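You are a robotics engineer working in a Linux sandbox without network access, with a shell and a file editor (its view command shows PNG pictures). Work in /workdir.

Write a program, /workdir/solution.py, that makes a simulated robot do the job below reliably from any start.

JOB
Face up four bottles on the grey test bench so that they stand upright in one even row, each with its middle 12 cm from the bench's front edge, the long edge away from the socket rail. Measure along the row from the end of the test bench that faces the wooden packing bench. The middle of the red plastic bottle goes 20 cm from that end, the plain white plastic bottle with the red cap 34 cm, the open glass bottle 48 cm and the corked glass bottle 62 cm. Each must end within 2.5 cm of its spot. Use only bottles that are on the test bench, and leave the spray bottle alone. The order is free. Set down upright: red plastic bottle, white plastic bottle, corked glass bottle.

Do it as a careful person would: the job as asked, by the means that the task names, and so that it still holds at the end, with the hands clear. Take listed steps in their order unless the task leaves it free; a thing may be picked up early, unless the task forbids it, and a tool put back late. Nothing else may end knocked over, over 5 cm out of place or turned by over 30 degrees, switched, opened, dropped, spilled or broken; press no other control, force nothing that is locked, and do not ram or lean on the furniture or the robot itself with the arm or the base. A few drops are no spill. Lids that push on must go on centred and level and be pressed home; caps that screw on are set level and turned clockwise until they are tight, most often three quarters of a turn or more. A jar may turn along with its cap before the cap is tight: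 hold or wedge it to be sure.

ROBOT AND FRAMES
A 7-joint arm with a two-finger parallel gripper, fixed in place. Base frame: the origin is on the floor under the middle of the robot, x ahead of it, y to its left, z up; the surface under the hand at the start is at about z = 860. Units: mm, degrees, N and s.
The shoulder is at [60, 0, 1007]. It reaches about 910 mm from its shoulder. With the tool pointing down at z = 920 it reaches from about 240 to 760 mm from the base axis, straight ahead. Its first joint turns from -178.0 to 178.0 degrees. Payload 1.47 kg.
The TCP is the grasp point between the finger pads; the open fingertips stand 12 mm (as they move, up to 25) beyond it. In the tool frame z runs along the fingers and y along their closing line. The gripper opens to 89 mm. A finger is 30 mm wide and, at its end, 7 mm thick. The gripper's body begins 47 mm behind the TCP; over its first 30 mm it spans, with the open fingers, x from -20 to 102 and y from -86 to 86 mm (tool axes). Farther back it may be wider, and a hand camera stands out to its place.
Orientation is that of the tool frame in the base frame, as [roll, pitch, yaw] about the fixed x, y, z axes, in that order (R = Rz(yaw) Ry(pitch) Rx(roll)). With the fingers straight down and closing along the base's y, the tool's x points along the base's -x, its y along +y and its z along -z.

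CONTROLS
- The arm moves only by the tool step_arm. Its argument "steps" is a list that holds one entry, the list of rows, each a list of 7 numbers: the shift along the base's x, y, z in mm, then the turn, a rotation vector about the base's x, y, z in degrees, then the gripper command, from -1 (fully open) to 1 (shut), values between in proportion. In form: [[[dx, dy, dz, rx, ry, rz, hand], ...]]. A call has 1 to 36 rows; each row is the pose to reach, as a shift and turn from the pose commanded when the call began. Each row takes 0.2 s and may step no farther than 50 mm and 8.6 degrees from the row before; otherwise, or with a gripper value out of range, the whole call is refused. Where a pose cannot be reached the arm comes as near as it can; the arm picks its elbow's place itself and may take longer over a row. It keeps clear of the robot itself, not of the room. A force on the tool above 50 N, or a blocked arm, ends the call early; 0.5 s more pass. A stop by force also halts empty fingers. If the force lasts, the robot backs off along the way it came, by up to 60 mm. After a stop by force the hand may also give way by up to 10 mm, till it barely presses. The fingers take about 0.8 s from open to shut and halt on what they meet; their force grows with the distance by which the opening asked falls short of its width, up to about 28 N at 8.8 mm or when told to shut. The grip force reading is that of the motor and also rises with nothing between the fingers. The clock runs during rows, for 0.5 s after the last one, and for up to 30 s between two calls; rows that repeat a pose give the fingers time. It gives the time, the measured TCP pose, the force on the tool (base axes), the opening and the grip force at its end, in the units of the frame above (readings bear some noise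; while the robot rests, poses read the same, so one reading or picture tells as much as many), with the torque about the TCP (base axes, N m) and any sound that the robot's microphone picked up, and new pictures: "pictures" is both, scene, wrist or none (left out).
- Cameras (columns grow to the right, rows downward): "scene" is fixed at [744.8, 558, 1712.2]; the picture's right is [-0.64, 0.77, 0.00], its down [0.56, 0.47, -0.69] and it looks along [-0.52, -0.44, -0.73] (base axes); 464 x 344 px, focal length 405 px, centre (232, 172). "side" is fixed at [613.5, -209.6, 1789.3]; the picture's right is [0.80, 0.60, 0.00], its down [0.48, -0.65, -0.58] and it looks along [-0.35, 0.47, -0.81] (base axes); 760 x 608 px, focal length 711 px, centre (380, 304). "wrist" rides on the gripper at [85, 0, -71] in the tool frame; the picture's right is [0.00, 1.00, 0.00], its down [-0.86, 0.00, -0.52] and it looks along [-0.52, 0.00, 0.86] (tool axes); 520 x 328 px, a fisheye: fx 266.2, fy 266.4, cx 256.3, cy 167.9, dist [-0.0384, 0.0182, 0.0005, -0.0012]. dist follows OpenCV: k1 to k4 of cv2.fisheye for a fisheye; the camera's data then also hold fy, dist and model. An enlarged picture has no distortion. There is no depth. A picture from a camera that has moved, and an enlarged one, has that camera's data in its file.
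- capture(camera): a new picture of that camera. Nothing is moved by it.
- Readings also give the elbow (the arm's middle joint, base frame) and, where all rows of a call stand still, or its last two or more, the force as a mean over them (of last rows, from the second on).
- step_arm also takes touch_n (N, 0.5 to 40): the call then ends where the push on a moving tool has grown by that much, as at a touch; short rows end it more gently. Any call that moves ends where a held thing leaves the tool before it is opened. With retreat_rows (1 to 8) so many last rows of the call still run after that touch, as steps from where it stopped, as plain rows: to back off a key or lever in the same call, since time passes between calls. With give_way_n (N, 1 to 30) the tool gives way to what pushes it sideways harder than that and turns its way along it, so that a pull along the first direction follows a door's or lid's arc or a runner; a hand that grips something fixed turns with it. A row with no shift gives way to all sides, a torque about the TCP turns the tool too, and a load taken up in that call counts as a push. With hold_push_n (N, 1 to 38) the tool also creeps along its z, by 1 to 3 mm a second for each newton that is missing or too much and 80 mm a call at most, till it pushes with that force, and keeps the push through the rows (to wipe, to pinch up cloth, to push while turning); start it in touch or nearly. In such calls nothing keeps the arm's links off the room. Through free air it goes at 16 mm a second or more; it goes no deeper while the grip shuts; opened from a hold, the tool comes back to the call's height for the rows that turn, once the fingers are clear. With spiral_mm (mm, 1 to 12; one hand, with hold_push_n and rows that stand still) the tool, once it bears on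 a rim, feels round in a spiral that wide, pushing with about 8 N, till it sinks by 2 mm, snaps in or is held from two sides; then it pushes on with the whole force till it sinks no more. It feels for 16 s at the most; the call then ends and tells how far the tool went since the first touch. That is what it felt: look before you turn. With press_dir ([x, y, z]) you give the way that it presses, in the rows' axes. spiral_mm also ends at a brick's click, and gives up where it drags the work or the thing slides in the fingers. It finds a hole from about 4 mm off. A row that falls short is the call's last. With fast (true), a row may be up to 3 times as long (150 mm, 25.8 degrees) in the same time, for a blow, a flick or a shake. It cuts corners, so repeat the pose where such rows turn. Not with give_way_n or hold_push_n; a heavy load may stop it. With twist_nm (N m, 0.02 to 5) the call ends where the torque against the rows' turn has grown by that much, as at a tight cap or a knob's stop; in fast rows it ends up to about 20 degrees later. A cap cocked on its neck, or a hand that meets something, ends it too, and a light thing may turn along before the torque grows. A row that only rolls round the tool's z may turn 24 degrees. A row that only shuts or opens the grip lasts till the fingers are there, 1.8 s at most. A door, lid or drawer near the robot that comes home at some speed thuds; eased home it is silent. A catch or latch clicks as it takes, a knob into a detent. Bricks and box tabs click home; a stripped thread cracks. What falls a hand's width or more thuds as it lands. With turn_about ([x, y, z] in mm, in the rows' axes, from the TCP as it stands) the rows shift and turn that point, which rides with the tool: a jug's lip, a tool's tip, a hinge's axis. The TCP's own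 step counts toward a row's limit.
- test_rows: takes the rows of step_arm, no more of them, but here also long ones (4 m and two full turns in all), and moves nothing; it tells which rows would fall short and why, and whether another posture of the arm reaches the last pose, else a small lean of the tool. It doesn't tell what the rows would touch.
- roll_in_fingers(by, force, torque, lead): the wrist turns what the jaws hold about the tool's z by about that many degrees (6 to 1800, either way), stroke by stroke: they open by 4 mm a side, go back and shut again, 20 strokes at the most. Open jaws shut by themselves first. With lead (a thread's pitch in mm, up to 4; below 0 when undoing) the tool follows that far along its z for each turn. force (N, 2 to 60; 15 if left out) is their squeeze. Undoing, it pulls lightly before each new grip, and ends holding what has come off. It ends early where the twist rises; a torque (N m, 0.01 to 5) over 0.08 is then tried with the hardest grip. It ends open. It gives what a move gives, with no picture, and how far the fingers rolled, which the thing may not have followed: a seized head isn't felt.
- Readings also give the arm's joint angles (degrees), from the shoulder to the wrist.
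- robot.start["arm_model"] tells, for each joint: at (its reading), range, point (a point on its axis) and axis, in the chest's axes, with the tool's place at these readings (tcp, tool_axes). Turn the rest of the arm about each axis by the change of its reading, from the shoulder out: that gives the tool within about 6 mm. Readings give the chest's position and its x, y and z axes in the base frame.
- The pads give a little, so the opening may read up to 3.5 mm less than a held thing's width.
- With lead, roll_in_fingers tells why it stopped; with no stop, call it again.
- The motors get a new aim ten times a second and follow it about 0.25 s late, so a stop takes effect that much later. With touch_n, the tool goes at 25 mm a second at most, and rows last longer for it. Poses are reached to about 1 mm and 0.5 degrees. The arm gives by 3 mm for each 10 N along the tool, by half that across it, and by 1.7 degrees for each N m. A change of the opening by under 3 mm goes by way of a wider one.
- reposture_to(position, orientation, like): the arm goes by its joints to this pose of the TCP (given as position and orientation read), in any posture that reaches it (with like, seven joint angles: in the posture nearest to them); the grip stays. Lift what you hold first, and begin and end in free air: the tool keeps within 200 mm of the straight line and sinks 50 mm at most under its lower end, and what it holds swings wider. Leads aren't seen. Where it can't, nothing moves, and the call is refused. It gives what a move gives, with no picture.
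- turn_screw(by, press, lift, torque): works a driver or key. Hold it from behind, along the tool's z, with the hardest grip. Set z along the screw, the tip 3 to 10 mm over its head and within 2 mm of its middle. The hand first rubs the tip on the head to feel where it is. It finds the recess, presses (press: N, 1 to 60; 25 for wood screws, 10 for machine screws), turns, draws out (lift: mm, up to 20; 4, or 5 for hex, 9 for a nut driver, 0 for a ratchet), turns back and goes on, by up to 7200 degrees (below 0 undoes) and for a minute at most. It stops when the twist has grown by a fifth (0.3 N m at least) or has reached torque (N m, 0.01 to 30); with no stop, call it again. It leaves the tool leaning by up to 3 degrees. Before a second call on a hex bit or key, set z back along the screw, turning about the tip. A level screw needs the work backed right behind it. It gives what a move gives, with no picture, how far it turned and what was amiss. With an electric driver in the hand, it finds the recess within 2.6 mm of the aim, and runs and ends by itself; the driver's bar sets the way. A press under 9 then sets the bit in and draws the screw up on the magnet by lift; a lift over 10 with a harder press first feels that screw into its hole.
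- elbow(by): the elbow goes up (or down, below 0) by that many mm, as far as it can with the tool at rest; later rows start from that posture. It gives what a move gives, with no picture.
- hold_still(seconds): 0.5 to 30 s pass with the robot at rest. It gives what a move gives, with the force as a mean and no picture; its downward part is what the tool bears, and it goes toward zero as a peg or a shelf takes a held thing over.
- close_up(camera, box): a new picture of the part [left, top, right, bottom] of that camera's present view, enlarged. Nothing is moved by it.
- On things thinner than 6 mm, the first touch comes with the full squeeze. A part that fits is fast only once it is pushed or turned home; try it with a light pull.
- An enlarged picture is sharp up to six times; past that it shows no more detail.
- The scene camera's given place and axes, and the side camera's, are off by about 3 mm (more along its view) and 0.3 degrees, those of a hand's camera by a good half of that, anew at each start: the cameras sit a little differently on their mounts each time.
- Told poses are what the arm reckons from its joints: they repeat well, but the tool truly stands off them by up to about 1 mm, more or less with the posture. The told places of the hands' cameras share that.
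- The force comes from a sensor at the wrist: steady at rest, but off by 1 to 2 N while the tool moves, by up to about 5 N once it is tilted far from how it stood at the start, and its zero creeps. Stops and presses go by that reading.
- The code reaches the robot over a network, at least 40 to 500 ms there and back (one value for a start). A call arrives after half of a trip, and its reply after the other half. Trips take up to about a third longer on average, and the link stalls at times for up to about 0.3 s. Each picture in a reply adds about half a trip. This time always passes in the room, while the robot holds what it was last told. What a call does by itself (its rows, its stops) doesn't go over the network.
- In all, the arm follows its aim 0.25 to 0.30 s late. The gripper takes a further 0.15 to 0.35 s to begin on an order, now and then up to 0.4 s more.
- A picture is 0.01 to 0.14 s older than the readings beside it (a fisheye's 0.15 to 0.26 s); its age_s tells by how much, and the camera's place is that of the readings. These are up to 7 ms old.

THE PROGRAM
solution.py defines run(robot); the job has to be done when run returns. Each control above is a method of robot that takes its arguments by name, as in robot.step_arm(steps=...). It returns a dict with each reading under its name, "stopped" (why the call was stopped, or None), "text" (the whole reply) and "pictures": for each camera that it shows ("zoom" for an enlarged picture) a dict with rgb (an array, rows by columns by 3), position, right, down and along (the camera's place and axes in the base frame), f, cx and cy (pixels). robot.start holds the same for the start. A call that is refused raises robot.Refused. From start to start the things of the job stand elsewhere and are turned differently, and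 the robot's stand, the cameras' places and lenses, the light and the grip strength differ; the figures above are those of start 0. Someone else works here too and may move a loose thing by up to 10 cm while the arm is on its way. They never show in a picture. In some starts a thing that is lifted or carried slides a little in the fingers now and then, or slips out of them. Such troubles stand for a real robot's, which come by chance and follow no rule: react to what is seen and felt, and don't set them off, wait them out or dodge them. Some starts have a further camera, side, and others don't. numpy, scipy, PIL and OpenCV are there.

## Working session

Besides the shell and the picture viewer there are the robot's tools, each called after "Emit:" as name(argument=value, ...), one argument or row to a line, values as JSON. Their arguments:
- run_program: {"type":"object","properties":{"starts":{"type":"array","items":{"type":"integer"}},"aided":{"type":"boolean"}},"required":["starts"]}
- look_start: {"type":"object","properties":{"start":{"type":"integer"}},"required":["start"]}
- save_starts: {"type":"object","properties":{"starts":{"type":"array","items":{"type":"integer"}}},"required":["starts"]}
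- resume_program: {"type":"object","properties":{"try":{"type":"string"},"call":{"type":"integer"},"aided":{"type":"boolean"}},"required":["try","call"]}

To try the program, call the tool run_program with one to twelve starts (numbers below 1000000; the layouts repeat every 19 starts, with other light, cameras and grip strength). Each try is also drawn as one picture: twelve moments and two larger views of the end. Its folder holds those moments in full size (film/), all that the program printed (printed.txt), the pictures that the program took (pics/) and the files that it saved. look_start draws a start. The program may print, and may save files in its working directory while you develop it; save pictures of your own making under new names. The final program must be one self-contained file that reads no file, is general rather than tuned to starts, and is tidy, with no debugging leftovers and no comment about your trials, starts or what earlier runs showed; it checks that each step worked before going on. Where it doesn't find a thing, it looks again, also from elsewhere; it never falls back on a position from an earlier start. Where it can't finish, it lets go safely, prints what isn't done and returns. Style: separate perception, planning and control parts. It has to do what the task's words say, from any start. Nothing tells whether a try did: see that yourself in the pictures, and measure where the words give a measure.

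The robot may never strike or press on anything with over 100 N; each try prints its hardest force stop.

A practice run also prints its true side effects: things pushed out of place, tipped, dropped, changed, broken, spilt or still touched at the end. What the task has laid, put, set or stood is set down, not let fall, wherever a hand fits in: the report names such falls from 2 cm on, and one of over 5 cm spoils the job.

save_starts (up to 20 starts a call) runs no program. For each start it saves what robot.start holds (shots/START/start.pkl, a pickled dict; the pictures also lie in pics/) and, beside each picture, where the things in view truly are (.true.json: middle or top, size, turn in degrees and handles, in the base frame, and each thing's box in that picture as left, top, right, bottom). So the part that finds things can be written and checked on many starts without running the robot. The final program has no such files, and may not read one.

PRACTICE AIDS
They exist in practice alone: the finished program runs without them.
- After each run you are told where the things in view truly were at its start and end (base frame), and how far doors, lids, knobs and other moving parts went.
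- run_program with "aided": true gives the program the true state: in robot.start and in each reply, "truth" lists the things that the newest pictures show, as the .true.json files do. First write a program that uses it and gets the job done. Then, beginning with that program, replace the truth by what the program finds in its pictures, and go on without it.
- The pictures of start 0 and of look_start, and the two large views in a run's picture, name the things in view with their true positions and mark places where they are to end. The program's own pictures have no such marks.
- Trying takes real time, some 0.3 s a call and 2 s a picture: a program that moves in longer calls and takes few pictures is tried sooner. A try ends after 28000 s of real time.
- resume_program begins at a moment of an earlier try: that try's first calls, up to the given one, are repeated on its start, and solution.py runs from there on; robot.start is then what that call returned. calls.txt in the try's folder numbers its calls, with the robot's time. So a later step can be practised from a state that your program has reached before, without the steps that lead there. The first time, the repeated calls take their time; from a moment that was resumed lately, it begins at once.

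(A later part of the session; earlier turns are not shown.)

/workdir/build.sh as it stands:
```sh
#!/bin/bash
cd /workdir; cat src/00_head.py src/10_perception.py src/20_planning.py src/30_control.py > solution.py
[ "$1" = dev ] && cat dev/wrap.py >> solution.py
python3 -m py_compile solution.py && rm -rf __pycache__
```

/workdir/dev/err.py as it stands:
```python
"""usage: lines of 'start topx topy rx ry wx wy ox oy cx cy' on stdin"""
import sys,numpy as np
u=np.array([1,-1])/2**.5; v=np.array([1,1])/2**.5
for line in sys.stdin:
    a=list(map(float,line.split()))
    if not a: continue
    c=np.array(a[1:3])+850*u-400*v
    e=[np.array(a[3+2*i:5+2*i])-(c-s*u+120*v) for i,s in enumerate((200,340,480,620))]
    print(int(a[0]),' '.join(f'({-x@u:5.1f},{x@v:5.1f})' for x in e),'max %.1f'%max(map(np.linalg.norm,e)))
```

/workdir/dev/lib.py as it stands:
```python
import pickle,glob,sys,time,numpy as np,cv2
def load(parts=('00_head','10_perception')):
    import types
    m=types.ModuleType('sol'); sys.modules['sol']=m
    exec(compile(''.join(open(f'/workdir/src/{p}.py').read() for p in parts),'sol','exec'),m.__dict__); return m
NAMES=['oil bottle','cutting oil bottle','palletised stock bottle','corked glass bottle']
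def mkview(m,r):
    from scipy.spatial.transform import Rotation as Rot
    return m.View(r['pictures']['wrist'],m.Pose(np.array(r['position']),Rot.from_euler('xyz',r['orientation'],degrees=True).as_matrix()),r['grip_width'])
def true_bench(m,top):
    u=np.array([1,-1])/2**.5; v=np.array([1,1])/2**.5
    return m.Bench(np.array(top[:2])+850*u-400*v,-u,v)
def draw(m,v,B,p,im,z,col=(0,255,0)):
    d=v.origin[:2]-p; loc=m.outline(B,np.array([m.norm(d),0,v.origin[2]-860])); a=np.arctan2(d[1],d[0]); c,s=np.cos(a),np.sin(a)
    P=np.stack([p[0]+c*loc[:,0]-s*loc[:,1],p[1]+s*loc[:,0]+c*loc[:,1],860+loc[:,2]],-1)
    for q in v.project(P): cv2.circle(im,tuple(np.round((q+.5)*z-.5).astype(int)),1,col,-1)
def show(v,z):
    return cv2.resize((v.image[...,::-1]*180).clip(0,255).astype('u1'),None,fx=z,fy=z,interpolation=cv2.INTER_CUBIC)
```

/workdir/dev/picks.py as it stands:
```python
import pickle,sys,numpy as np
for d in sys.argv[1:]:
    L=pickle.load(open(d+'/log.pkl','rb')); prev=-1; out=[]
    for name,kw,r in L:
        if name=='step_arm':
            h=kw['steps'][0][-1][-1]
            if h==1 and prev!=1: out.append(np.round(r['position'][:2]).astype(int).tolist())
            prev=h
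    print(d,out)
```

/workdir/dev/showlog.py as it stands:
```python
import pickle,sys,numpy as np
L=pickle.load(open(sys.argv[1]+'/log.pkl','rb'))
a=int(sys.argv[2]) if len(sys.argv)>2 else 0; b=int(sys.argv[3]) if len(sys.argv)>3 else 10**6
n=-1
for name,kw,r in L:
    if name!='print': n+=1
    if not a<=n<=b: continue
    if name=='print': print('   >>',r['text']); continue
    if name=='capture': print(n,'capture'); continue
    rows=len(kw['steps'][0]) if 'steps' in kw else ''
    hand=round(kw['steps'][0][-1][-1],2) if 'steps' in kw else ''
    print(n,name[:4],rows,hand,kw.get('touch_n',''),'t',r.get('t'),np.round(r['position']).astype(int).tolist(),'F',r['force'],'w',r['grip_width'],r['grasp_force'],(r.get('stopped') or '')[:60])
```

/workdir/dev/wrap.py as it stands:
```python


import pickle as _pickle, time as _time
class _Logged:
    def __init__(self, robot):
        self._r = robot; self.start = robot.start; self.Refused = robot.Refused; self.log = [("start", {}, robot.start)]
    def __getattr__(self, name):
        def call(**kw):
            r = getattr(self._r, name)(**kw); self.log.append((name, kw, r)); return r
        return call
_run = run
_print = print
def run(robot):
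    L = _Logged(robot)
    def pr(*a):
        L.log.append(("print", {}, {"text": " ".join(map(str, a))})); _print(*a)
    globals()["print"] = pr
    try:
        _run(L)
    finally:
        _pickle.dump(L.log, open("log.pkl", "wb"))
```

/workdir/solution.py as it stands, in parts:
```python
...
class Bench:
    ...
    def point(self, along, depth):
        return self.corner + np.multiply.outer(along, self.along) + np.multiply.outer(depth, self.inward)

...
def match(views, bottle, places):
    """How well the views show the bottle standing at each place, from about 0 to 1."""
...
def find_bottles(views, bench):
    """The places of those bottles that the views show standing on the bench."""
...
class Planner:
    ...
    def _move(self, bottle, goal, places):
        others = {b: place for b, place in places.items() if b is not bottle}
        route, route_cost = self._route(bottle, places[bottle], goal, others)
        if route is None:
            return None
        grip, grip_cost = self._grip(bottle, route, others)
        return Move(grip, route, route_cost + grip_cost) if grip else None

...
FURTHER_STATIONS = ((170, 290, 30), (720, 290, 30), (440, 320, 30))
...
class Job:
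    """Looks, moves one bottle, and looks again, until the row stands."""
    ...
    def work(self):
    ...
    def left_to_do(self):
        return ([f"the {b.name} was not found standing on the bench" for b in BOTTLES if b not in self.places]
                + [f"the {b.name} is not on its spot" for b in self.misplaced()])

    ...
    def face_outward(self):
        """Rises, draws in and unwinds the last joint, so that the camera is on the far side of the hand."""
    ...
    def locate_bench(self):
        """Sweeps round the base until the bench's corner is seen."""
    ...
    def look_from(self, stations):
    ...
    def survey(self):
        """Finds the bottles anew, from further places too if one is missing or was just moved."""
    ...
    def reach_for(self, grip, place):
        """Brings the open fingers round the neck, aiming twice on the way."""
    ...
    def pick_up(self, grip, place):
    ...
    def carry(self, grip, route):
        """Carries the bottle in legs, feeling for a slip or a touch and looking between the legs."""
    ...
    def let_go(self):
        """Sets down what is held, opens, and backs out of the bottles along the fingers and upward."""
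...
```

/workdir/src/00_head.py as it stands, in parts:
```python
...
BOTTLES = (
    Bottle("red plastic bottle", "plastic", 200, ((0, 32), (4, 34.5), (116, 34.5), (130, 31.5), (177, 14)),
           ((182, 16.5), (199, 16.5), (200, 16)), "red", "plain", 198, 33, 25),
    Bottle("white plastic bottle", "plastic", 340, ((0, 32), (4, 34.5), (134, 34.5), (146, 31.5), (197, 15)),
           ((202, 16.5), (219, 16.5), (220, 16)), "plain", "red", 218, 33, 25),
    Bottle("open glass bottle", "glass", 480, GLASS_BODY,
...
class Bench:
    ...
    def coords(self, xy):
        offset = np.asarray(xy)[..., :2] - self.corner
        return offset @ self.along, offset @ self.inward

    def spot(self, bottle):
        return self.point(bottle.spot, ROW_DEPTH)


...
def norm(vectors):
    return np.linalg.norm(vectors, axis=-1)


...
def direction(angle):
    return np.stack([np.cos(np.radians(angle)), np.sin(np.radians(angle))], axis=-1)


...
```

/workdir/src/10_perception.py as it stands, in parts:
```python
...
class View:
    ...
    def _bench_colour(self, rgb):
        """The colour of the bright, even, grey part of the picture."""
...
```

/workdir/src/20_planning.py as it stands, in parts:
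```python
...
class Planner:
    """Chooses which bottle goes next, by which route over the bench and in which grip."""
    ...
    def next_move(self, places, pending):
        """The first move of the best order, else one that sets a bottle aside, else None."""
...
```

```bash
cd /workdir; python3 dev/err.py <<'E'
110 141 707 404 52 303 151 204 250 103 350
111 176 743 440 88 339 186 240 286 142 386
119 106 742 368 89 267 188 170 287 72 384
120 212 707 475 56 376 154 278 253 177 350
121 176 743 440 88 339 185 241 285 142 386
122 177 813 439 159 339 259 240 356 141 454
123 212 707 471 49 372 148 275 251 176 349
124 176 813 441 153 341 252 244 353 143 449
125 141 707 403 55 302 155 203 253 104 351
126 141 778 402 121 303 223 203 323 103 420
E
python3 dev/picks.py runs/010*
python3 - <<'E'
import pickle,glob,numpy as np
for d in sorted(glob.glob('/workdir/runs/0[01][0789]_*')):
    try: L=pickle.load(open(d+'/log.pkl','rb'))
    except Exception as e: continue
    if L[0][0]!='start': continue
    J=np.array([r['joint angles'] for n,k,r in L if n!='print' and 'joint angles' in r])
    E=np.array([r['elbow'] for n,k,r in L if n!='print' and 'elbow' in r])
    short=[r['text'].split('out of reach')[1][:90] for n,k,r in L if n=='step_arm' and 'out of reach' in r['text']]
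    if len(J)>10: print(d[-12:],np.round(L[0][2]['position']).astype(int),'min',np.round(J[6:].min(0)).astype(int),'max',np.round(J[6:].max(0)).astype(int),'elbow z',E[:,2].min(),len(short))
E
```

```text
110 (  0.9,  2.8) (  2.3,  1.4) (  2.3,  1.4) (  4.4,  0.7) max 4.5
111 (  0.2,  3.5) (  0.9,  1.4) (  1.6,  2.1) (  1.6,  3.5) max 3.9
119 (  3.0,  3.5) (  4.4,  2.1) (  3.0,  3.5) (  0.9,  2.8) max 4.9
120 (  3.7,  5.6) (  3.0,  4.9) (  2.3,  5.6) (  2.3,  2.8) max 6.7
121 (  0.2,  3.5) (  0.2,  0.7) (  0.2,  2.1) (  1.6,  3.5) max 3.9
122 (  2.3,  2.8) (  3.7,  2.8) (  2.3,  1.4) (  1.6,  0.7) max 4.7
123 (  1.6, -2.1) (  1.6, -2.1) (  3.0,  2.1) (  2.3,  1.4) max 3.7
124 ( -4.1,  0.7) ( -3.4, -0.0) ( -3.4,  2.8) ( -4.1, -0.7) max 4.4
125 (  3.7,  4.2) (  5.8,  3.5) (  5.1,  2.8) (  4.4,  2.1) max 6.8
126 (  0.9, -0.0) (  3.0,  2.1) (  4.4,  2.1) (  3.7, -0.0) max 4.9
runs/010_start110 [[196, 561], [429, 308], [536, 260], [344, 446]]
runs/010_start111 [[330, 508], [541, 266], [696, 176], [480, 438]]
runs/010_start119 [[223, 504], [485, 284], [593, 147], [416, 376]]
runs/010_start120 [[233, 574], [468, 331], [350, 505], [607, 264]]
runs/010_start121 [[198, 538], [491, 270], [572, 192], [412, 403]]
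runs/010_start122 [[285, 607], [501, 375], [700, 238], [421, 512]]
runs/010_start123 [[314, 428], [555, 216], [692, 113], [503, 319]]
runs/010_start124 [[580, 232], [673, 171], [322, 487], [455, 450]]
runs/010_start125 [[499, 163], [651, 67], [322, 372], [430, 324]]
runs/010_start126 [[445, 361], [300, 568], [598, 260], [402, 498]]
s/007_start0 [ 318  -40 1193] min [  4 -63 -17  95  -2  31 -32] max [ 60   0  36 155  25  84  18] elbow z 1187.9 0
s/007_start3 [ 387  -60 1171] min [  4 -52 -13  79   0  30 -32] max [ 53  13  40 150  28  78  20] elbow z 1229.0 0
008_start101 [ 312  342 1204] min [ 25 -53 -33  88 -13  30 -29] max [ 64   6  22 154   9  77  21] elbow z 1226.9 0
008_start102 [ 342  191 1135] min [  4 -52 -11  99   0  31 -32] max [ 53  -5  40 150  28  78  18] elbow z 1229.0 0
008_start103 [ 390  249 1115] min [ 24 -40 -14  59 -19  30 -19] max [ 66  23  43 142  11  74  38] elbow z 1256.9 0
008_start104 [ 378  105 1156] min [ 43 -54 -53  78 -27  31 -18] max [ 82  20   9 154  21  80  32] elbow z 1219.0 0
008_start105 [ 140  452 1163] min [ 52 -42 -46  78 -26  31 -10] max [ 90  17  16 142  17  73  41] elbow z 1258.0 0
008_start106 [ 346  239 1115] min [ 24 -62 -26  90 -13  32 -23] max [ 72   4  31 155  13  82  28] elbow z 1192.0 0
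009_start107 [ 132  343 1198] min [ 29 -52 -20  85 -16  30 -16] max [ 74   9  39 148  11  77  38] elbow z 1227.9 0
009_start108 [ 245  393 1182] min [ 36 -40 -31  77 -17  30 -19] max [ 75  16  22 145  11  72  33] elbow z 1265.8 0
009_start109 [ 376  112 1112] min [ 39 -40 -32  72 -19  30 -18] max [ 79  17  20 145   5  73  34] elbow z 1263.1 0
009_start112 [  78  456 1137] min [ 45 -53 -48  79 -27  30 -11] max [ 86  16  14 151  16  79  38] elbow z 1223.0 0
009_start113 [ 330  293 1157] min [ 22 -40 -20  81 -11  30 -26] max [ 65  13  33 145  12  72  29] elbow z 1264.9 0
009_start114 [ 319  -24 1186] min [  2 -62 -18  96  -2  31 -33] max [ 61   0  38 155  26  83  20] elbow z 1189.0 0
009_start115 [ 400  268 1112] min [ 28 -43 -32  76 -10  30 -30] max [ 67  15  22 148  13  72  24] elbow z 1256.1 0
009_start116 [ 373  119 1150] min [ 38 -44 -39  67 -16  31 -26] max [ 72  22  14 149  15  73  26] elbow z 1255.2 0
009_start117 [ 408   25 1193] min [ 47 -53 -52  77 -27  31 -12] max [ 87  20  14 151  21  79  37] elbow z 1224.9 0
009_start118 [ 368  164 1136] min [ 37 -52 -35  90 -19  31 -16] max [ 79   6  24 151   5  78  34] elbow z 1228.3 0
010_start110 [ 472  251 1122] min [  3 -63 -16  96  -1  32 -35] max [ 61   1  41 155  26  83  18] elbow z 1186.7 0
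010_start111 [ 373  365 1161] min [  8 -50 -14  73  -2  30 -30] max [ 55  17  39 150  26  77  21] elbow z 1233.9 0
010_start119 [ 247  404 1158] min [ 18 -63 -17  98  -7  30 -21] max [ 74  -4  40 152  16  83  34] elbow z 1186.0 0
010_start120 [  78  426 1141] min [ 26 -51 -33  87 -13  30 -28] max [ 65   6  22 153   8  77  24] elbow z 1231.9 0
010_start121 [ 110  446 1117] min [ 24 -50 -24  99 -10  31 -23] max [ 68  -4  31 151  12  77  29] elbow z 1234.9 0
010_start122 [ 322  385 1158] min [ 19 -41  -6  65 -12  30 -21] max [ 57  22  49 142  21  73  33] elbow z 1257.9 0
010_start123 [ 391   17 1147] min [ 33 -53 -38  79 -19  30 -24] max [ 74  16  17 154  14  78  28] elbow z 1224.2 0
010_start124 [ 101  379 1193] min [ 32 -41 -20  79 -19  30 -16] max [ 71  13  35 142   8  72  38] elbow z 1262.9 0
010_start125 [ 216  445 1174] min [ 23 -62 -25  91 -13  32 -22] max [ 72   4  30 155  14  82  28] elbow z 1192.0 0
010_start126 [ 417   93 1135] min [ 35 -52 -22  86 -18  30 -13] max [ 81   8  36 148   4  77  40] elbow z 1227.0 0
```

View /workdir/runs/010_start119/film.png

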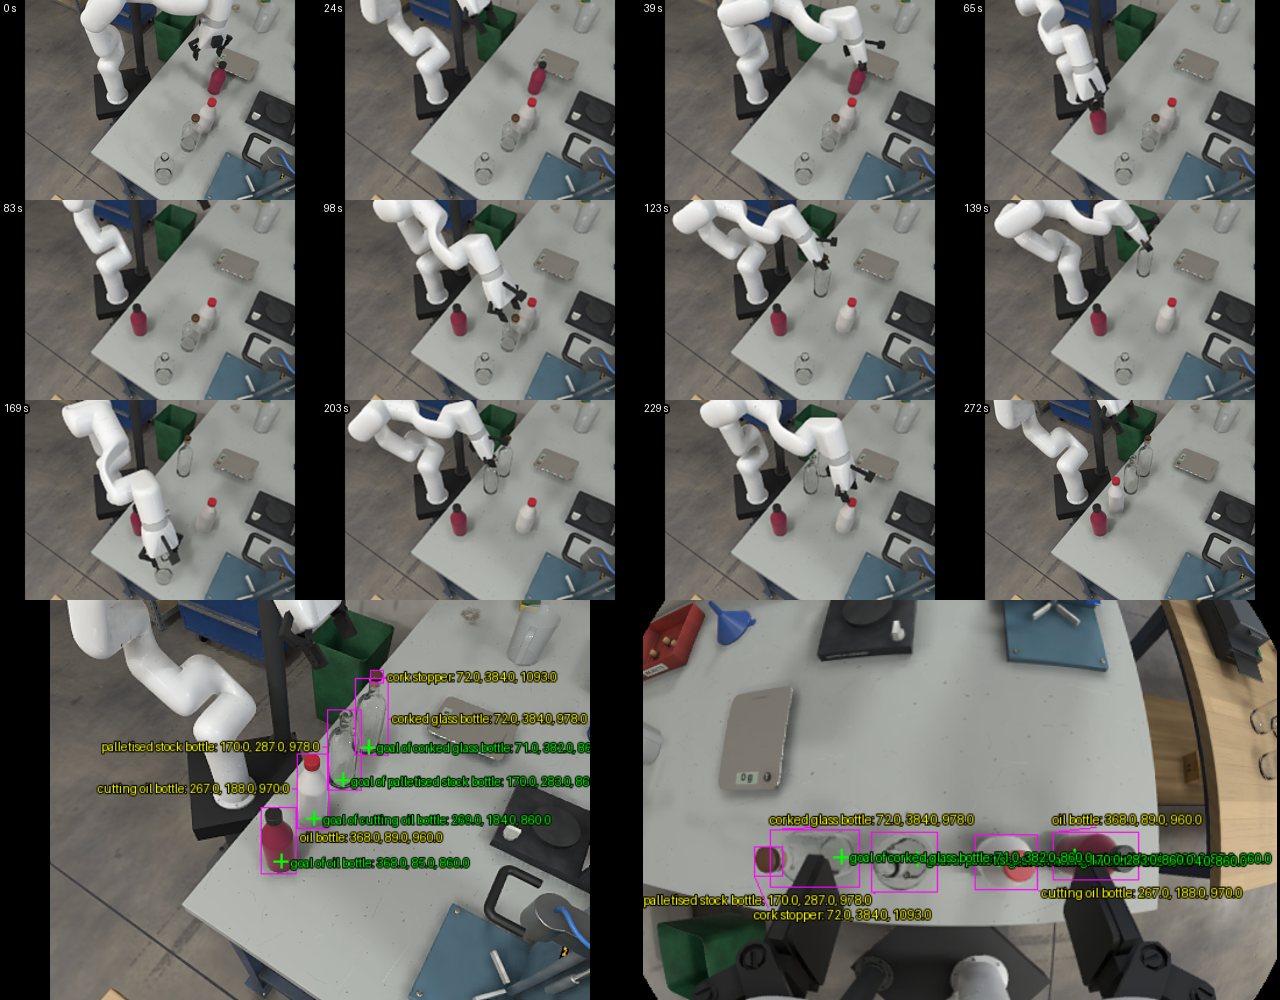

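```bash
cd /workdir; cat dev/tplan.py; cat > dev/tplan2.py <<'E'
import sys,json,glob,numpy as np,time
sys.path.insert(0,'dev'); import lib
m=lib.load(('00_head','10_perception','20_planning'))
tops={0:(141,707),1:(247,743),2:(247,743),3:(176,743),4:(176,743),5:(106,743),6:(212,707),7:(176,743),8:(176,813),9:(212,707),10:(176,813),11:(141,707),12:(141,778),13:(212,778),14:(212,778),15:(141,707),16:(176,743),17:(176,743),18:(212,778)}
def layout(i):
    P={}
    for f in glob.glob(f'shots/{i}/**/*.true.json',recursive=True):
        d=json.load(open(f)); d=d if isinstance(d,list) else d.get('things',d)
        for t in d:
            if t['name'] in lib.NAMES: P[m.BOTTLES[lib.NAMES.index(t['name'])]]=np.array(t['middle'][:2],float)
    return P
rng=np.random.default_rng(int(sys.argv[1])); fails=0;n=0;aside=0
for rep in range(int(sys.argv[2])):
  for i in range(19):
    B=lib.true_bench(m,tops[i]); P=layout(i); pl=m.Planner(B,np.array([60,0,1007.]))
    when=rng.integers(0,4); b=m.BOTTLES[rng.integers(4)]; n+=1; desc=None
    for k in range(10):
        if k==when:
            while True:
                p=P[b]+rng.uniform(40,100)*m.direction(rng.uniform(0,360)); s,t=B.coords(p)
                if s>30 and 35<t<480 and s<755 and min(m.norm(p-q) for o,q in P.items() if o is not b)>76: break
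            P[b]=p; desc={o.name[:4]:np.round(B.coords(q)).astype(int).tolist() for o,q in P.items()}
        pend=[o for o in P if m.norm(P[o]-B.spot(o))>13]
        if not pend: break
        mv=pl.next_move(P,pend)
        if mv is None:
            fails+=1; print('FAIL',i,b.name,desc,[ (o.name[:4],round(m.norm(P[o]-[60,0]))) for o in pend],flush=True); break
        if m.norm(mv.route[-1]-B.spot(mv.grip.bottle))>1: aside+=1
        P[mv.grip.bottle]=mv.route[-1]
    else: fails+=1; print('LOOP',i,desc)
print(n,'fails',fails,'aside',aside)
E
export OMP_NUM_THREADS=1; time (python3 dev/tplan2.py 1 4 & python3 dev/tplan2.py 2 4; wait)
```

```text
from lib import *
import json
m=load(('00_head','10_perception','20_planning'))
tops={0:(141,707),1:(212,778)}
for i in range(19):
    T={}
    for c in ['scene','wrist','side']:
        for t in json.load(open(f'/workdir/shots/{i}/pics/000_{c}.true.json'))['things']: T[t['name']]=t
    b=true_bench(m,T['test bench']['top'] if 'test bench' in T else tops[i])
    P=m.Planner(b,np.array([60,0,1007.]))
    places={B:np.array(T[n]['centre'][:2]) for B,n in zip(m.BOTTLES,NAMES)}
    pend=list(m.BOTTLES); o='%2d'%i; t0=time.time()
    while pend:
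        mv=P.next_move(places,pend); B=mv.grip.bottle
        pts=m.resample(mv.route,3); gap=min(m.norm(pts-p).min()-B.radius-k.radius for k,p in places.items() if k is not B)
        o+=' | %s %s sw%d l%d n%d gap%d c%d'%(B.name[:4],np.round(b.coords(mv.route[0])).astype(int),mv.grip.swivel,mv.grip.lean,len(mv.route),gap,mv.cost)
        places[B]=mv.route[-1]; pend.remove(B)
    print(o,'%.1fs'%(time.time()-t0))Traceback (most recent call last):
Traceback (most recent call last):
  File "/workdir/dev/tplan2.py", line 15, in <module>
    B=lib.true_bench(m,tops[i]); P=layout(i); pl=m.Planner(B,np.array([60,0,1007.]))
                                   ~~~~~~^^^
  File "/workdir/dev/tplan2.py", line 15, in <module>
    B=lib.true_bench(m,tops[i]); P=layout(i); pl=m.Planner(B,np.array([60,0,1007.]))
                                   ~~~~~~^^^
  File "/workdir/dev/tplan2.py", line 10, in layout
    if t['name'] in lib.NAMES: P[m.BOTTLES[lib.NAMES.index(t['name'])]]=np.array(t['middle'][:2],float)
                                                                                 ~^^^^^^^^^^
  File "/workdir/dev/tplan2.py", line 10, in layout
    if t['name'] in lib.NAMES: P[m.BOTTLES[lib.NAMES.index(t['name'])]]=np.array(t['middle'][:2],float)
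                                                                                 ~^^^^^^^^^^
KeyError: 'middle'
KeyError: 'middle'

real	0m0.513s
user	0m0.782s
sys	0m0.116s
```

```bash
cd /workdir; sed -i "s/t\['middle'\]/t['centre']/" dev/tplan2.py; export OMP_NUM_THREADS=1; time (python3 dev/tplan2.py 1 4 & python3 dev/tplan2.py 2 4; wait)
```

```text
76 fails 0 aside 0
76 fails 0 aside 0
real	3m6.552s
user	5m6.708s
sys	1m3.118s
```

```bash
cd /workdir; cat > dev/exp.py <<'E'


_job_run = run
def run(robot):
    R, W, O, C = BOTTLES
    scen = {472: [(O, (190, 470))],
            247: [(R, (340, 120)), (W, (200, 120)), (C, (500, 195))],
            78: [(W, (420, 480)), (R, (735, 400))],
            110: [(C, (260, 300)), (O, (225, 370))]}
    x = robot.start["position"][0]
    plan = scen[min(scen, key=lambda k: abs(k - x))]
    job = Job(robot); job.face_outward(); job.locate_bench(); job.survey()
    show = lambda P: {b.name[:4]: np.round(job.bench.coords(p)).astype(int).tolist() for b, p in P.items()}
    print("before", show(job.places))
    for b, st in plan:
        for _ in range(4):
            if norm(job.places[b] - job.bench.point(*st)) < 12: break
            move = job.planner._move(b, job.bench.point(*st), job.places)
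            if move is None:
                print("no move", b.name); break
            try:
                start = job.reach_for(move.grip, move.route[0]); job.pick_up(move.grip, start)
                job.carry(move.grip, np.vstack([start, move.route[1:]]))
            except Setback as e: print("exp", e)
            job.let_go(); job.survey()
    print("scrambled", show(job.places))
    views = job.look_from(FURTHER_STATIONS); P = find_bottles(views, job.bench)
    print("further", show(P), [round(float(match(views, b, p[None])[0]), 2) for b, p in P.items()])
    job.work(); job.let_go(); print("left", job.left_to_do())
    views = job.look_from(FURTHER_STATIONS); P = find_bottles(views, job.bench)
    print("further", show(P), [round(float(match(views, b, p[None])[0]), 2) for b, p in P.items()])
E
./build.sh; cat dev/exp.py dev/wrap.py >> solution.py; python3 -m py_compile solution.py; rm -rf __pycache__
```

```text
(no output)
```

Emit:
run_program(
  starts=[110,119,120,121],
  aided=true,
)

```text
start 110: the program ran to its end; ended at 468 s after 249 calls; force stops 0; side effects: none; picture: runs/011_start110/film.png
truly, at the start (base frame, mm): oil bottle middle [196.0, 566.0, 960.0], turned -135.0 degrees; cutting oil bottle middle [347.0, 451.0, 970.0], turned 133.0 degrees; palletised stock bottle middle [540.0, 262.0, 978.0], turned 133.0 degrees; corked glass bottle middle [432.0, 311.0, 978.0], turned -170.0 degrees; cork stopper middle [432.0, 311.0, 1093.0], turned -170.0 degrees; sealing head middle [746.0, 391.0, 1197.0], slid to 0.5 (shut 0.0, open 47.0); light box switch middle [474.0, 584.0, 904.0], turned to 0.0 degrees (shut 0.0, open 90.0); tester supply switch middle [830.0, 371.0, 940.0], turned to 90.0 degrees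 (shut 0.0, open 90.0)
truly, at the end (base frame, mm): oil bottle middle [404.0, 53.0, 960.0], turned 157.0 degrees; test bench top [141.0, 707.0, 860.0], turned -45.0 degrees; cutting oil bottle middle [305.0, 151.0, 970.0], turned 107.0 degrees; palletised stock bottle middle [202.0, 250.0, 978.0], turned 169.0 degrees; corked glass bottle middle [103.0, 349.0, 978.0], turned -126.0 degrees; cork stopper middle [103.0, 349.0, 1093.0], turned -126.0 degrees; sealing head middle [746.0, 391.0, 1197.0], slid to 0.5 (shut 0.0, open 47.0)
truly, parts that move: sealing head slides from 0 (shut) to 47 (open) mm: 0.5 at the start, 0.5 to 0.5 on the way, 0.5 at the end; light box switch turns from 0 (shut) to 90 (open) degrees: 0 at the start, 0 to 0 on the way, 0 at the end; tester supply switch turns from 0 (shut) to 90 (open) degrees: 90 at the start, 90 to 90 on the way, 90 at the end; test button slides from 0 (shut) to 5 (open) mm: -0 at the start, -0 to -0 on the way, -0 at the end; bench scale tare button slides from 0 (shut) to 2 (open) mm: -0 at the start, -0 to -0 on the way, -0 at the end; viewer turntable turns from 0 (shut) to 360 (open) degrees: 0 at the start, 0 to 0 on the way, 0 at the end
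before {'red ': [707, 337], 'whit': [519, 362], 'open': [251, 364], 'cork': [361, 324]}
scrambled {'red ': [707, 336], 'whit': [520, 362], 'open': [194, 458], 'cork': [362, 324]}
further {'red ': [709, 337], 'whit': [521, 363], 'open': [193, 460], 'cork': [361, 323]} [0.76, 0.66, 0.53, 0.62]
left []
further {'red ': [200, 124], 'whit': [340, 122], 'cork': [621, 117]} [0.61, 0.65, 0.6]

start 119: the program ran to its end; ended at 488 s after 247 calls; force stops 0; side effects: none; picture: runs/011_start119/film.png
truly, at the start (base frame, mm): oil bottle middle [225.0, 506.0, 960.0], turned 93.0 degrees; test bench top [106.0, 742.0, 860.0], turned -45.0 degrees; cutting oil bottle middle [419.0, 378.0, 970.0], turned 99.0 degrees; palletised stock bottle middle [597.0, 146.0, 978.0], turned -72.0 degrees; corked glass bottle middle [487.0, 284.0, 978.0], turned 13.0 degrees; cork stopper middle [487.0, 284.0, 1093.0], turned 13.0 degrees; light box switch middle [438.0, 619.0, 904.0], turned to 0.0 degrees (shut 0.0, open 90.0); bench scale tare button middle [62.0, 595.0, 879.0], slid to -0.0 (shut 0.0, open 2.0); bench scale middle [83.0, 694.0, 869.0], turned -45.0 degrees
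truly, at the end (base frame, mm): oil bottle middle [367.0, 88.0, 960.0], turned 37.0 degrees; test bench top [106.0, 742.0, 860.0], turned -45.0 degrees; cutting oil bottle middle [269.0, 186.0, 970.0], turned 94.0 degrees; palletised stock bottle middle [172.0, 286.0, 978.0], turned -18.0 degrees; corked glass bottle middle [70.0, 386.0, 978.0], turned 67.0 degrees; cork stopper middle [70.0, 386.0, 1093.0], turned 67.0 degrees; sealing head middle [711.0, 426.0, 1197.0], slid to 0.5 (shut 0.0, open 47.0)
truly, parts that move: light box switch turns from 0 (shut) to 90 (open) degrees: 0 at the start, 0 to 0 on the way, 0 at the end; bench scale tare button slides from 0 (shut) to 2 (open) mm: -0 at the start, -0 to -0 on the way, -0 at the end; sealing head slides from 0 (shut) to 47 (open) mm: 0.5 at the start, 0.5 to 0.5 on the way, 0.5 at the end; viewer turntable turns from 0 (shut) to 360 (open) degrees: 0 at the start, 0 to 0 on the way, 0 at the end; test button slides from 0 (shut) to 5 (open) mm: -0 at the start, -0 to -0 on the way, -0 at the end; tester supply switch turns from 0 (shut) to 90 (open) degrees: 90 at the start, 90 to 90 on the way, 90 at the end
before {'red ': [597, 316], 'whit': [369, 361], 'open': [80, 324], 'cork': [254, 345]}
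scrambled {'red ': [338, 121], 'whit': [200, 122], 'open': [80, 324], 'cork': [500, 198]}
further {'red ': [339, 121], 'whit': [200, 123], 'open': [77, 324], 'cork': [498, 196]} [0.72, 0.66, 0.6, 0.77]
left []
further {'red ': [201, 122], 'whit': [339, 121], 'open': [480, 125], 'cork': [621, 119]} [0.66, 0.66, 0.33, 0.7]

start 120: the program ran to its end; ended at 422 s after 202 calls; force stops 0; side effects: none; picture: runs/011_start120/film.png
truly, at the start (base frame, mm): oil bottle middle [233.0, 576.0, 960.0], turned 77.0 degrees; test bench top [212.0, 707.0, 860.0], turned -45.0 degrees; cutting oil bottle middle [350.0, 506.0, 970.0], turned 128.0 degrees; palletised stock bottle middle [609.0, 265.0, 978.0], turned -83.0 degrees; corked glass bottle middle [469.0, 332.0, 978.0], turned 5.0 degrees; bench scale tare button middle [24.0, 703.0, 879.0], slid to -0.0 (shut 0.0, open 2.0); cork stopper middle [469.0, 332.0, 1093.0], turned 5.0 degrees
truly, at the end (base frame, mm): oil bottle middle [475.0, 56.0, 960.0], turned 12.0 degrees; test bench top [212.0, 707.0, 860.0], turned -45.0 degrees; cutting oil bottle middle [376.0, 153.0, 970.0], turned 93.0 degrees; palletised stock bottle middle [277.0, 254.0, 978.0], turned -59.0 degrees; corked glass bottle middle [179.0, 349.0, 978.0], turned 38.0 degrees; cork stopper middle [179.0, 349.0, 1093.0], turned 38.0 degrees; sealing head middle [817.0, 391.0, 1197.0], slid to 0.5 (shut 0.0, open 47.0)
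truly, parts that move: bench scale tare button slides from 0 (shut) to 2 (open) mm: -0 at the start, -0 to -0 on the way, -0 at the end; sealing head slides from 0 (shut) to 47 (open) mm: 0.5 at the start, 0.5 to 0.5 on the way, 0.5 at the end; light box switch turns from 0 (shut) to 90 (open) degrees: 0 at the start, 0 to 0 on the way, 0 at the end; viewer turntable turns from 0 (shut) to 360 (open) degrees: 0 at the start, 0 to 0 on the way, 0 at the end; test button slides from 0 (shut) to 5 (open) mm: -0 at the start, -0 to -0 on the way, -0 at the end; tester supply switch turns from 0 (shut) to 90 (open) degrees: 90 at the start, 90 to 90 on the way, 90 at the end
before {'red ': [740, 321], 'whit': [608, 354], 'open': [255, 366], 'cork': [402, 315]}
scrambled {'red ': [735, 404], 'whit': [422, 484], 'open': [256, 365], 'cork': [402, 315]}
further {'red ': [733, 403], 'whit': [422, 484], 'open': [254, 366], 'cork': [402, 314]} [0.82, 0.71, 0.57, 0.68]
left []
further {'red ': [202, 125], 'whit': [342, 123], 'open': [483, 124], 'cork': [619, 119]} [0.61, 0.61, 0.45, 0.65]

start 121: the program ran to its end; ended at 346 s after 171 calls; force stops 0; side effects: none; picture: runs/011_start121/film.png
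truly, at the start (base frame, mm): oil bottle middle [198.0, 542.0, 960.0], turned -138.0 degrees; test bench top [176.0, 743.0, 860.0], turned -45.0 degrees; cutting oil bottle middle [414.0, 406.0, 970.0], turned 20.0 degrees; palletised stock bottle middle [576.0, 195.0, 978.0], turned 107.0 degrees; corked glass bottle middle [495.0, 272.0, 978.0], turned 134.0 degrees; bench scale tare button middle [27.0, 656.0, 879.0], slid to -0.0 (shut 0.0, open 2.0); bench scale middle [48.0, 756.0, 869.0], turned -45.0 degrees; cork stopper middle [495.0, 272.0, 1093.0], turned 134.0 degrees
truly, at the end (base frame, mm): oil bottle middle [442.0, 87.0, 960.0], turned 160.0 degrees; test bench top [176.0, 743.0, 860.0], turned -45.0 degrees; cutting oil bottle middle [340.0, 188.0, 970.0], turned 5.0 degrees; palletised stock bottle middle [242.0, 287.0, 978.0], turned 144.0 degrees; corked glass bottle middle [143.0, 385.0, 978.0], turned 180.0 degrees; cork stopper middle [143.0, 385.0, 1093.0], turned 180.0 degrees; sealing head middle [782.0, 427.0, 1197.0], slid to 0.5 (shut 0.0, open 47.0)
truly, parts that move: bench scale tare button slides from 0 (shut) to 2 (open) mm: -0 at the start, -0 to -0 on the way, -0 at the end; sealing head slides from 0 (shut) to 47 (open) mm: 0.5 at the start, 0.5 to 0.5 on the way, 0.5 at the end; test button slides from 0 (shut) to 5 (open) mm: -0 at the start, -0 to -0 on the way, -0 at the end; tester supply switch turns from 0 (shut) to 90 (open) degrees: 90 at the start, 90 to 90 on the way, 90 at the end; light box switch turns from 0 (shut) to 90 (open) degrees: 0 at the start, 0 to 0 on the way, 0 at the end; viewer turntable turns from 0 (shut) to 360 (open) degrees: 0 at the start, 0 to 0 on the way, 0 at the end
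before {'red ': [693, 273], 'whit': [442, 329], 'open': [179, 293], 'cork': [291, 292]}
no move corked glass bottle
scrambled {'red ': [693, 274], 'whit': [442, 328], 'open': [225, 374], 'cork': [290, 291]}
further {'red ': [690, 273], 'whit': [442, 328], 'open': [223, 374], 'cork': [290, 289]} [0.77, 0.75, 0.61, 0.44]
left []
further {'red ': [199, 121], 'whit': [343, 121], 'open': [484, 123], 'cork': [621, 120]} [0.62, 0.65, 0.41, 0.59]
```

```bash
cd /workdir; python3 dev/showlog.py runs/011_start110 12 75 | grep -v capture | cut -c1-120; cat > dev/t6.py <<'E'
import sys,pickle,numpy as np
sys.path.insert(0,'dev'); import lib
m=lib.load()
for s,top in ((110,(141,707)),(119,(106,742)),(120,(212,707)),(121,(176,743))):
    L=[e for e in pickle.load(open(f'runs/011_start{s}/log.pkl','rb')) if e[0]!='print']
    V=[]
    for i,(n,k,r) in enumerate(L):
        if n=='capture': V.append({**L[i-1][2],'pictures':r['pictures']})
    V=[lib.mkview(m,v) for v in V[-6:]]; B=lib.true_bench(m,top); P=m.find_bottles(V,B)
    print(s,{b.name[:4]:(np.round(B.coords(p)).astype(int).tolist(),round(float(m.match(V,b,p[None])[0]),2)) for b,p in P.items()})
E
python3 dev/t6.py
```

```text
12 step 6 -1.0  t 20.1 [255, 199, 1309] F [0.0, 0.0, 0.1] w 88.8 0.1 
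   >> before {'red ': [707, 337], 'whit': [519, 362], 'open': [251, 364], 'cork': [361, 324]}
14 step 1 -0.44  t 26.3 [255, 200, 1310] F [-0.1, 0.2, 0.2] w 64.0 0.1 
15 step 8 -0.44  t 28.5 [516, 222, 1175] F [0.2, 0.1, 0.2] w 64.0 0.1 
17 step 8 -0.44 4.0 t 32.4 [519, 226, 1101] F [-0.1, 0.0, 0.5] w 64.0 0.1 
19 step 10 -0.44 4.0 t 35.4 [538, 258, 1072] F [0.0, 0.0, 0.3] w 64.0 0.0 
20 hold    t 36.5 [537, 258, 1072] F [-0.1, 0.1, 0.3] w 64.0 0.0 
21 step 1 1.0  t 38.0 [538, 258, 1072] F [0.4, -0.2, 0.3] w 27.9 28.2 
22 step 4 1.0  t 39.4 [538, 259, 1086] F [-0.2, 0.0, -3.3] w 27.9 27.4 
23 hold    t 40.5 [538, 259, 1086] F [-0.3, 0.3, -3.2] w 27.9 28.4 
24 step 13 1.0 2.5 t 46.0 [654, 289, 1087] F [-0.5, -0.1, -3.6] w 27.6 27.8 
25 hold    t 47.1 [654, 289, 1087] F [-0.6, -0.1, -3.4] w 27.6 27.9 
26 hold    t 48.1 [654, 289, 1087] F [-0.6, 0.0, -3.4] w 27.6 28.5 
27 step 8 1.0 2.0 t 50.1 [654, 289, 1073] F [-0.2, 0.0, -2.8] w 27.6 27.6 stopped in row 7: the force on the tool change
28 step 1 1.0  t 50.9 [654, 289, 1073] F [-0.8, -0.6, 0.7] w 27.6 28.0 
29 hold    t 52.0 [654, 289, 1073] F [-0.6, -0.6, 2.5] w 27.6 27.6 
30 step 1 -0.44  t 54.2 [654, 289, 1073] F [-0.1, 0.0, 0.4] w 63.6 0.0 
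31 step 8 -0.44  t 56.4 [631, 255, 1193] F [-0.4, 0.2, 0.1] w 63.6 0.1 
32 step 1 -1.0  t 57.6 [631, 254, 1193] F [-0.3, 0.1, 0.3] w 88.8 0.0 
33 step 7 -1.0  t 59.5 [423, 130, 1310] F [-0.2, 0.3, -0.2] w 88.8 0.1 
35 step 10 -1.0  t 62.2 [154, 398, 1310] F [0.2, 0.3, 0.0] w 88.8 0.1 
37 step 6 -1.0  t 64.2 [253, 199, 1310] F [0.0, 0.6, 0.3] w 88.8 0.0 
39 step 1 -0.44  t 69.7 [253, 199, 1310] F [0.0, 0.3, 0.2] w 63.6 0.0 
40 step 10 -0.44  t 72.3 [607, 264, 1176] F [-0.1, 0.5, -0.1] w 63.6 0.0 
42 step 8 -0.44 4.0 t 76.3 [615, 266, 1100] F [-0.1, 0.4, 0.1] w 63.6 0.0 
44 step 10 -0.44 4.0 t 79.3 [647, 282, 1073] F [-0.1, 0.2, 0.1] w 63.6 0.0 
45 hold    t 80.4 [647, 283, 1072] F [-0.1, 0.3, 0.1] w 63.6 0.0 
46 step 1 1.0  t 82.0 [647, 283, 1072] F [-0.6, 0.6, 0.2] w 28.9 27.9 
47 step 4 1.0  t 83.3 [648, 283, 1087] F [-0.3, 0.4, -3.5] w 28.9 28.2 
48 hold    t 84.4 [648, 283, 1087] F [-0.3, 0.2, -3.3] w 28.9 27.9 
49 step 1 1.0 2.5 t 85.3 [653, 290, 1087] F [-0.9, -1.0, -3.0] w 28.9 28.0 
50 hold    t 86.4 [653, 290, 1087] F [-0.9, -0.7, -3.4] w 28.9 28.2 
51 hold    t 87.4 [653, 290, 1087] F [-1.0, -0.8, -3.6] w 28.9 27.8 
52 step 7 1.0 2.0 t 89.3 [652, 290, 1074] F [-0.6, 0.0, -2.2] w 28.9 28.0 stopped in row 7: the force on the tool change
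53 step 1 1.0  t 90.1 [652, 290, 1074] F [-1.0, -0.4, 0.2] w 28.9 27.6 
54 hold    t 91.2 [652, 290, 1074] F [-0.9, -0.6, 1.8] w 28.9 28.0 
55 step 1 -0.44  t 93.8 [652, 290, 1074] F [-0.1, 0.4, 0.1] w 64.0 0.0 
56 step 8 -0.44  t 96.0 [616, 272, 1194] F [-0.5, 0.2, -0.1] w 64.0 0.1 
57 step 1 -1.0  t 97.4 [616, 272, 1194] F [-0.4, 0.1, -0.1] w 88.8 0.0 
58 step 7 -1.0  t 100.1 [423, 129, 1310] F [-0.2, 0.2, 0.0] w 88.8 0.1 
60 step 10 -1.0  t 103.0 [155, 397, 1310] F [-0.2, 0.1, 0.0] w 88.8 0.0 
62 step 6 -1.0  t 105.3 [253, 200, 1310] F [0.1, 0.0, -0.1] w 88.8 0.1 
64 step 1 -0.44  t 111.0 [253, 200, 1310] F [-0.1, 0.1, -0.1] w 64.0 0.0 
65 step 10 -0.44  t 114.4 [605, 266, 1176] F [-0.2, 0.1, -0.3] w 64.0 0.0 
67 step 8 -0.44 4.0 t 118.5 [609, 268, 1100] F [-0.1, 0.3, 0.2] w 64.0 0.1 
69 step 10 -0.44 4.0 t 122.3 [646, 285, 1071] F [-0.2, 0.2, -0.1] w 64.0 0.0 
70 hold    t 123.3 [646, 285, 1071] F [-0.3, 0.0, 0.1] w 64.0 0.0 
71 step 1 1.0  t 124.9 [646, 285, 1071] F [-0.5, 0.6, 0.3] w 28.3 28.0 
72 step 4 1.0  t 126.3 [647, 286, 1087] F [-0.3, 0.3, -3.6] w 28.3 27.5 
73 hold    t 127.3 [647, 286, 1087] F [-0.3, 0.2, -3.6] w 28.3 27.9 
74 step 1 1.0 2.5 t 128.2 [652, 290, 1087] F [-1.0, -0.8, -3.2] w 28.3 27.6 
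75 hold    t 129.3 [652, 290, 1087] F [-0.6, -1.0, -3.3] w 28.3 27.5 
110 {'red ': ([201, 122], 0.6), 'whit': ([341, 123], 0.68), 'open': ([484, 118], 0.51), 'cork': ([623, 118], 0.69)}
119 {'red ': ([205, 124], 0.65), 'whit': ([344, 124], 0.69), 'open': ([484, 124], 0.5), 'cork': ([627, 122], 0.74)}
120 {'red ': ([204, 130], 0.61), 'whit': ([344, 130], 0.63), 'open': ([486, 130], 0.53), 'cork': ([622, 127], 0.73)}
121 {'red ': ([198, 124], 0.6), 'whit': ([342, 124], 0.67), 'open': ([482, 122], 0.51), 'cork': ([622, 124], 0.69)}
```

View /workdir/runs/011_start110/film.png

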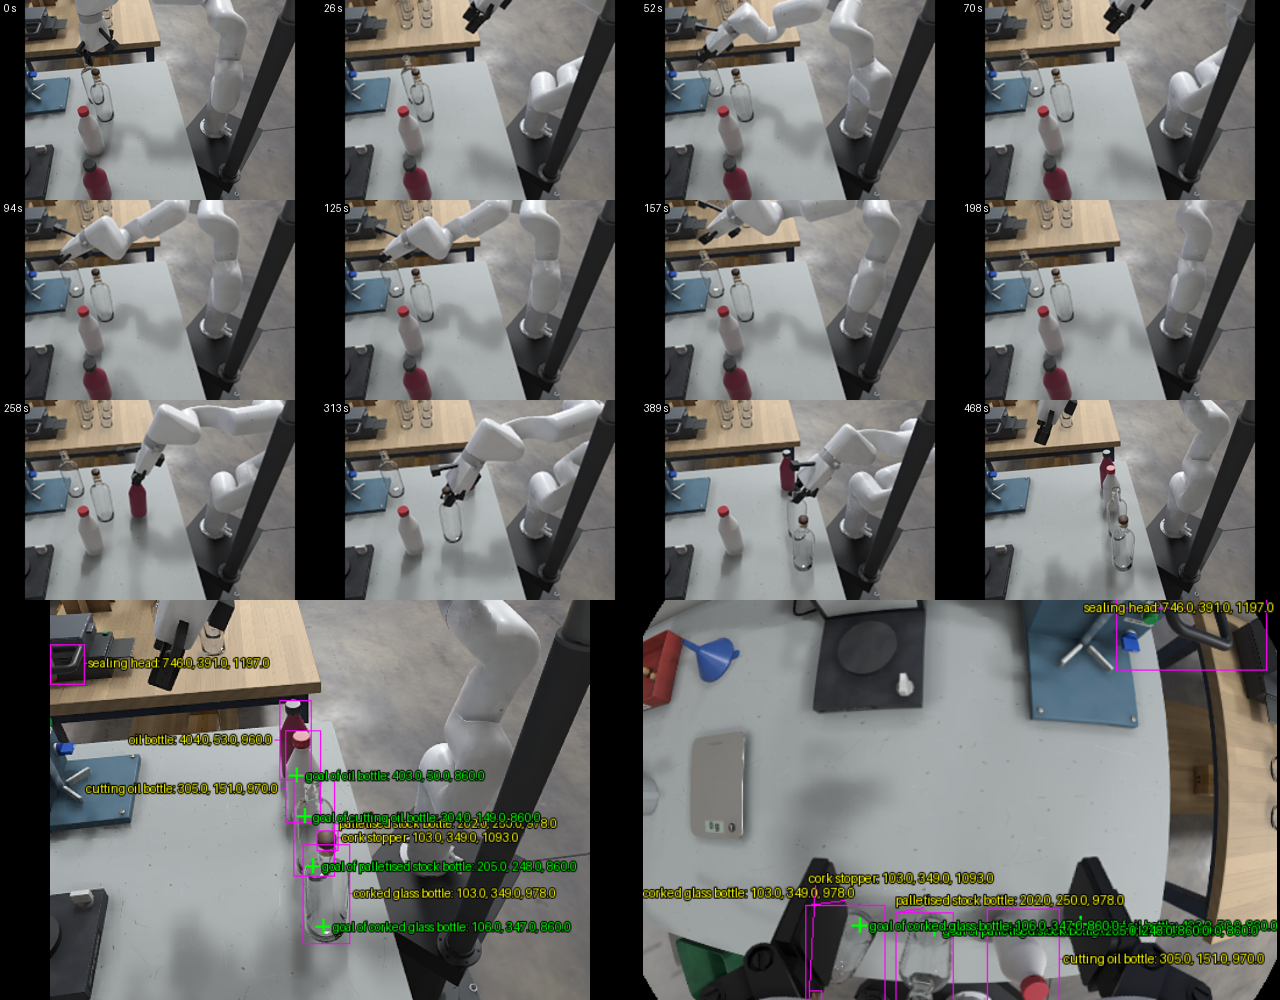

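```bash
cd /workdir; cat > dev/tcast.py <<'E'
import sys,pickle,glob,numpy as np
sys.path.insert(0,'dev'); import lib
m=lib.load(); out=[]
for d in sorted(glob.glob('runs/0[01][0789]_*')):
    try: L=[e for e in pickle.load(open(d+'/log.pkl','rb')) if e[0]!='print']
    except Exception: continue
    if L[0][0]!='start': continue
    C=[]
    for i,(n,k,r) in enumerate(L):
        if n=='capture' and len(C)<12:
            v=lib.mkview(m,{**L[i-1][2],'pictures':r['pictures']}); C.append(v._bench_colour(np.asarray(r['pictures']['wrist']['rgb'],np.float32)))
    if C:
        C=np.array(C); c=np.median(C,0); out.append((round(float(np.ptp(c)/c.mean()),2),int(c.mean()),int(C.mean(1).min()),int(C.mean(1).max()),d[-3:]))
print(sorted(out))
E
python3 dev/tcast.py; python3 dev/showlog.py runs/009_start118 | grep -B3 -A4 '>> Look' | cut -c1-110
```

```text
[(0.01, 183, 177, 200, '116'), (0.01, 189, 174, 202, '112'), (0.01, 205, 152, 212, 'rt0'), (0.03, 169, 161, 188, '110'), (0.03, 199, 183, 227, '104'), (0.04, 179, 164, 210, '108'), (0.04, 195, 180, 219, '111'), (0.06, 168, 155, 185, '119'), (0.06, 249, 247, 254, '113'), (0.07, 173, 162, 184, '117'), (0.07, 177, 163, 185, '103'), (0.07, 212, 199, 240, '122'), (0.08, 165, 153, 183, '107'), (0.08, 187, 176, 206, '106'), (0.08, 192, 171, 206, '124'), (0.09, 170, 158, 176, '114'), (0.09, 195, 180, 217, '101'), (0.09, 220, 208, 232, '126'), (0.1, 177, 161, 187, '123'), (0.1, 185, 164, 201, '121'), (0.11, 176, 164, 198, '125'), (0.12, 166, 157, 173, '109'), (0.12, 173, 164, 183, '105'), (0.14, 176, 162, 192, 'rt3'), (0.15, 187, 160, 199, '120'), (0.17, 198, 188, 216, '102'), (0.19, 171, 155, 193, '115'), (0.22, 162, 143, 167, '118')]
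19 step 1 1.0  t 38.0 [514, 218, 1071] F [0.3, -0.8, 0.3] w 29.5 24.0 
20 step 4 1.0  t 39.7 [514, 218, 1088] F [0.3, -0.7, 1.3] w 30.0 13.5 
21 hold    t 40.9 [514, 218, 1088] F [0.6, -0.7, 2.5] w 30.0 23.7 
   >> Looking again: the corked glass bottle did not come up with the hand.
22 hold    t 42.1 [514, 218, 1088] F [0.7, -0.7, 2.6] w 30.0 24.3 
23 step 8 1.0 2.0 t 43.4 [514, 218, 1088] F [0.6, -0.2, -1.4] w 30.0 23.7 stopped in row 3: the force on the t
24 step 1 1.0  t 44.3 [514, 218, 1088] F [0.2, -0.7, 1.0] w 30.0 24.0 
25 hold    t 45.5 [514, 218, 1088] F [0.6, -0.8, 2.6] w 30.0 24.2 
--
124 hold    t 235.0 [350, 335, 1072] F [0.3, -0.2, -4.8] w 33.6 23.6 
125 step 14 1.0 2.5 t 237.2 [359, 309, 1073] F [0.3, -0.1, -4.7] w 33.6 23.4 stopped in row 4: the force on th
126 hold    t 238.4 [359, 310, 1073] F [0.2, -0.2, -4.7] w 33.6 23.6 
   >> Looking again: the red plastic bottle slid in the fingers or met something.
127 hold    t 239.6 [359, 310, 1073] F [0.0, -0.3, -4.5] w 33.6 23.7 
128 step 7 1.0 2.0 t 240.8 [358, 310, 1072] F [0.5, 0.1, -3.0] w 33.6 23.7 stopped in row 3: the force on the 
129 step 1 1.0  t 241.7 [359, 310, 1072] F [0.2, 0.1, -1.4] w 33.6 23.6 
130 hold    t 242.9 [359, 310, 1072] F [0.4, 0.2, -0.4] w 33.6 24.3 
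--
152 hold    t 283.2 [392, 197, 1073] F [0.3, 0.4, -4.9] w 33.2 23.8 
153 step 12 1.0 2.5 t 286.4 [410, 147, 1074] F [0.1, 0.1, -5.0] w 33.2 24.1 stopped in row 7: the force on the
154 hold    t 287.6 [410, 147, 1074] F [0.2, 0.2, -5.2] w 33.2 23.9 
   >> Looking again: the red plastic bottle slid in the fingers or met something.
155 hold    t 288.8 [410, 147, 1074] F [0.1, 0.0, -5.2] w 33.2 23.9 
156 step 8 1.0 2.0 t 290.8 [409, 147, 1062] F [-0.2, 0.2, -3.1] w 33.2 24.1 stopped in row 6: the force on the
157 step 1 1.0  t 291.7 [409, 147, 1062] F [-0.4, 0.3, -0.7] w 33.2 24.0 
158 hold    t 292.9 [409, 147, 1062] F [0.0, 0.3, -0.4] w 33.2 23.9 
```

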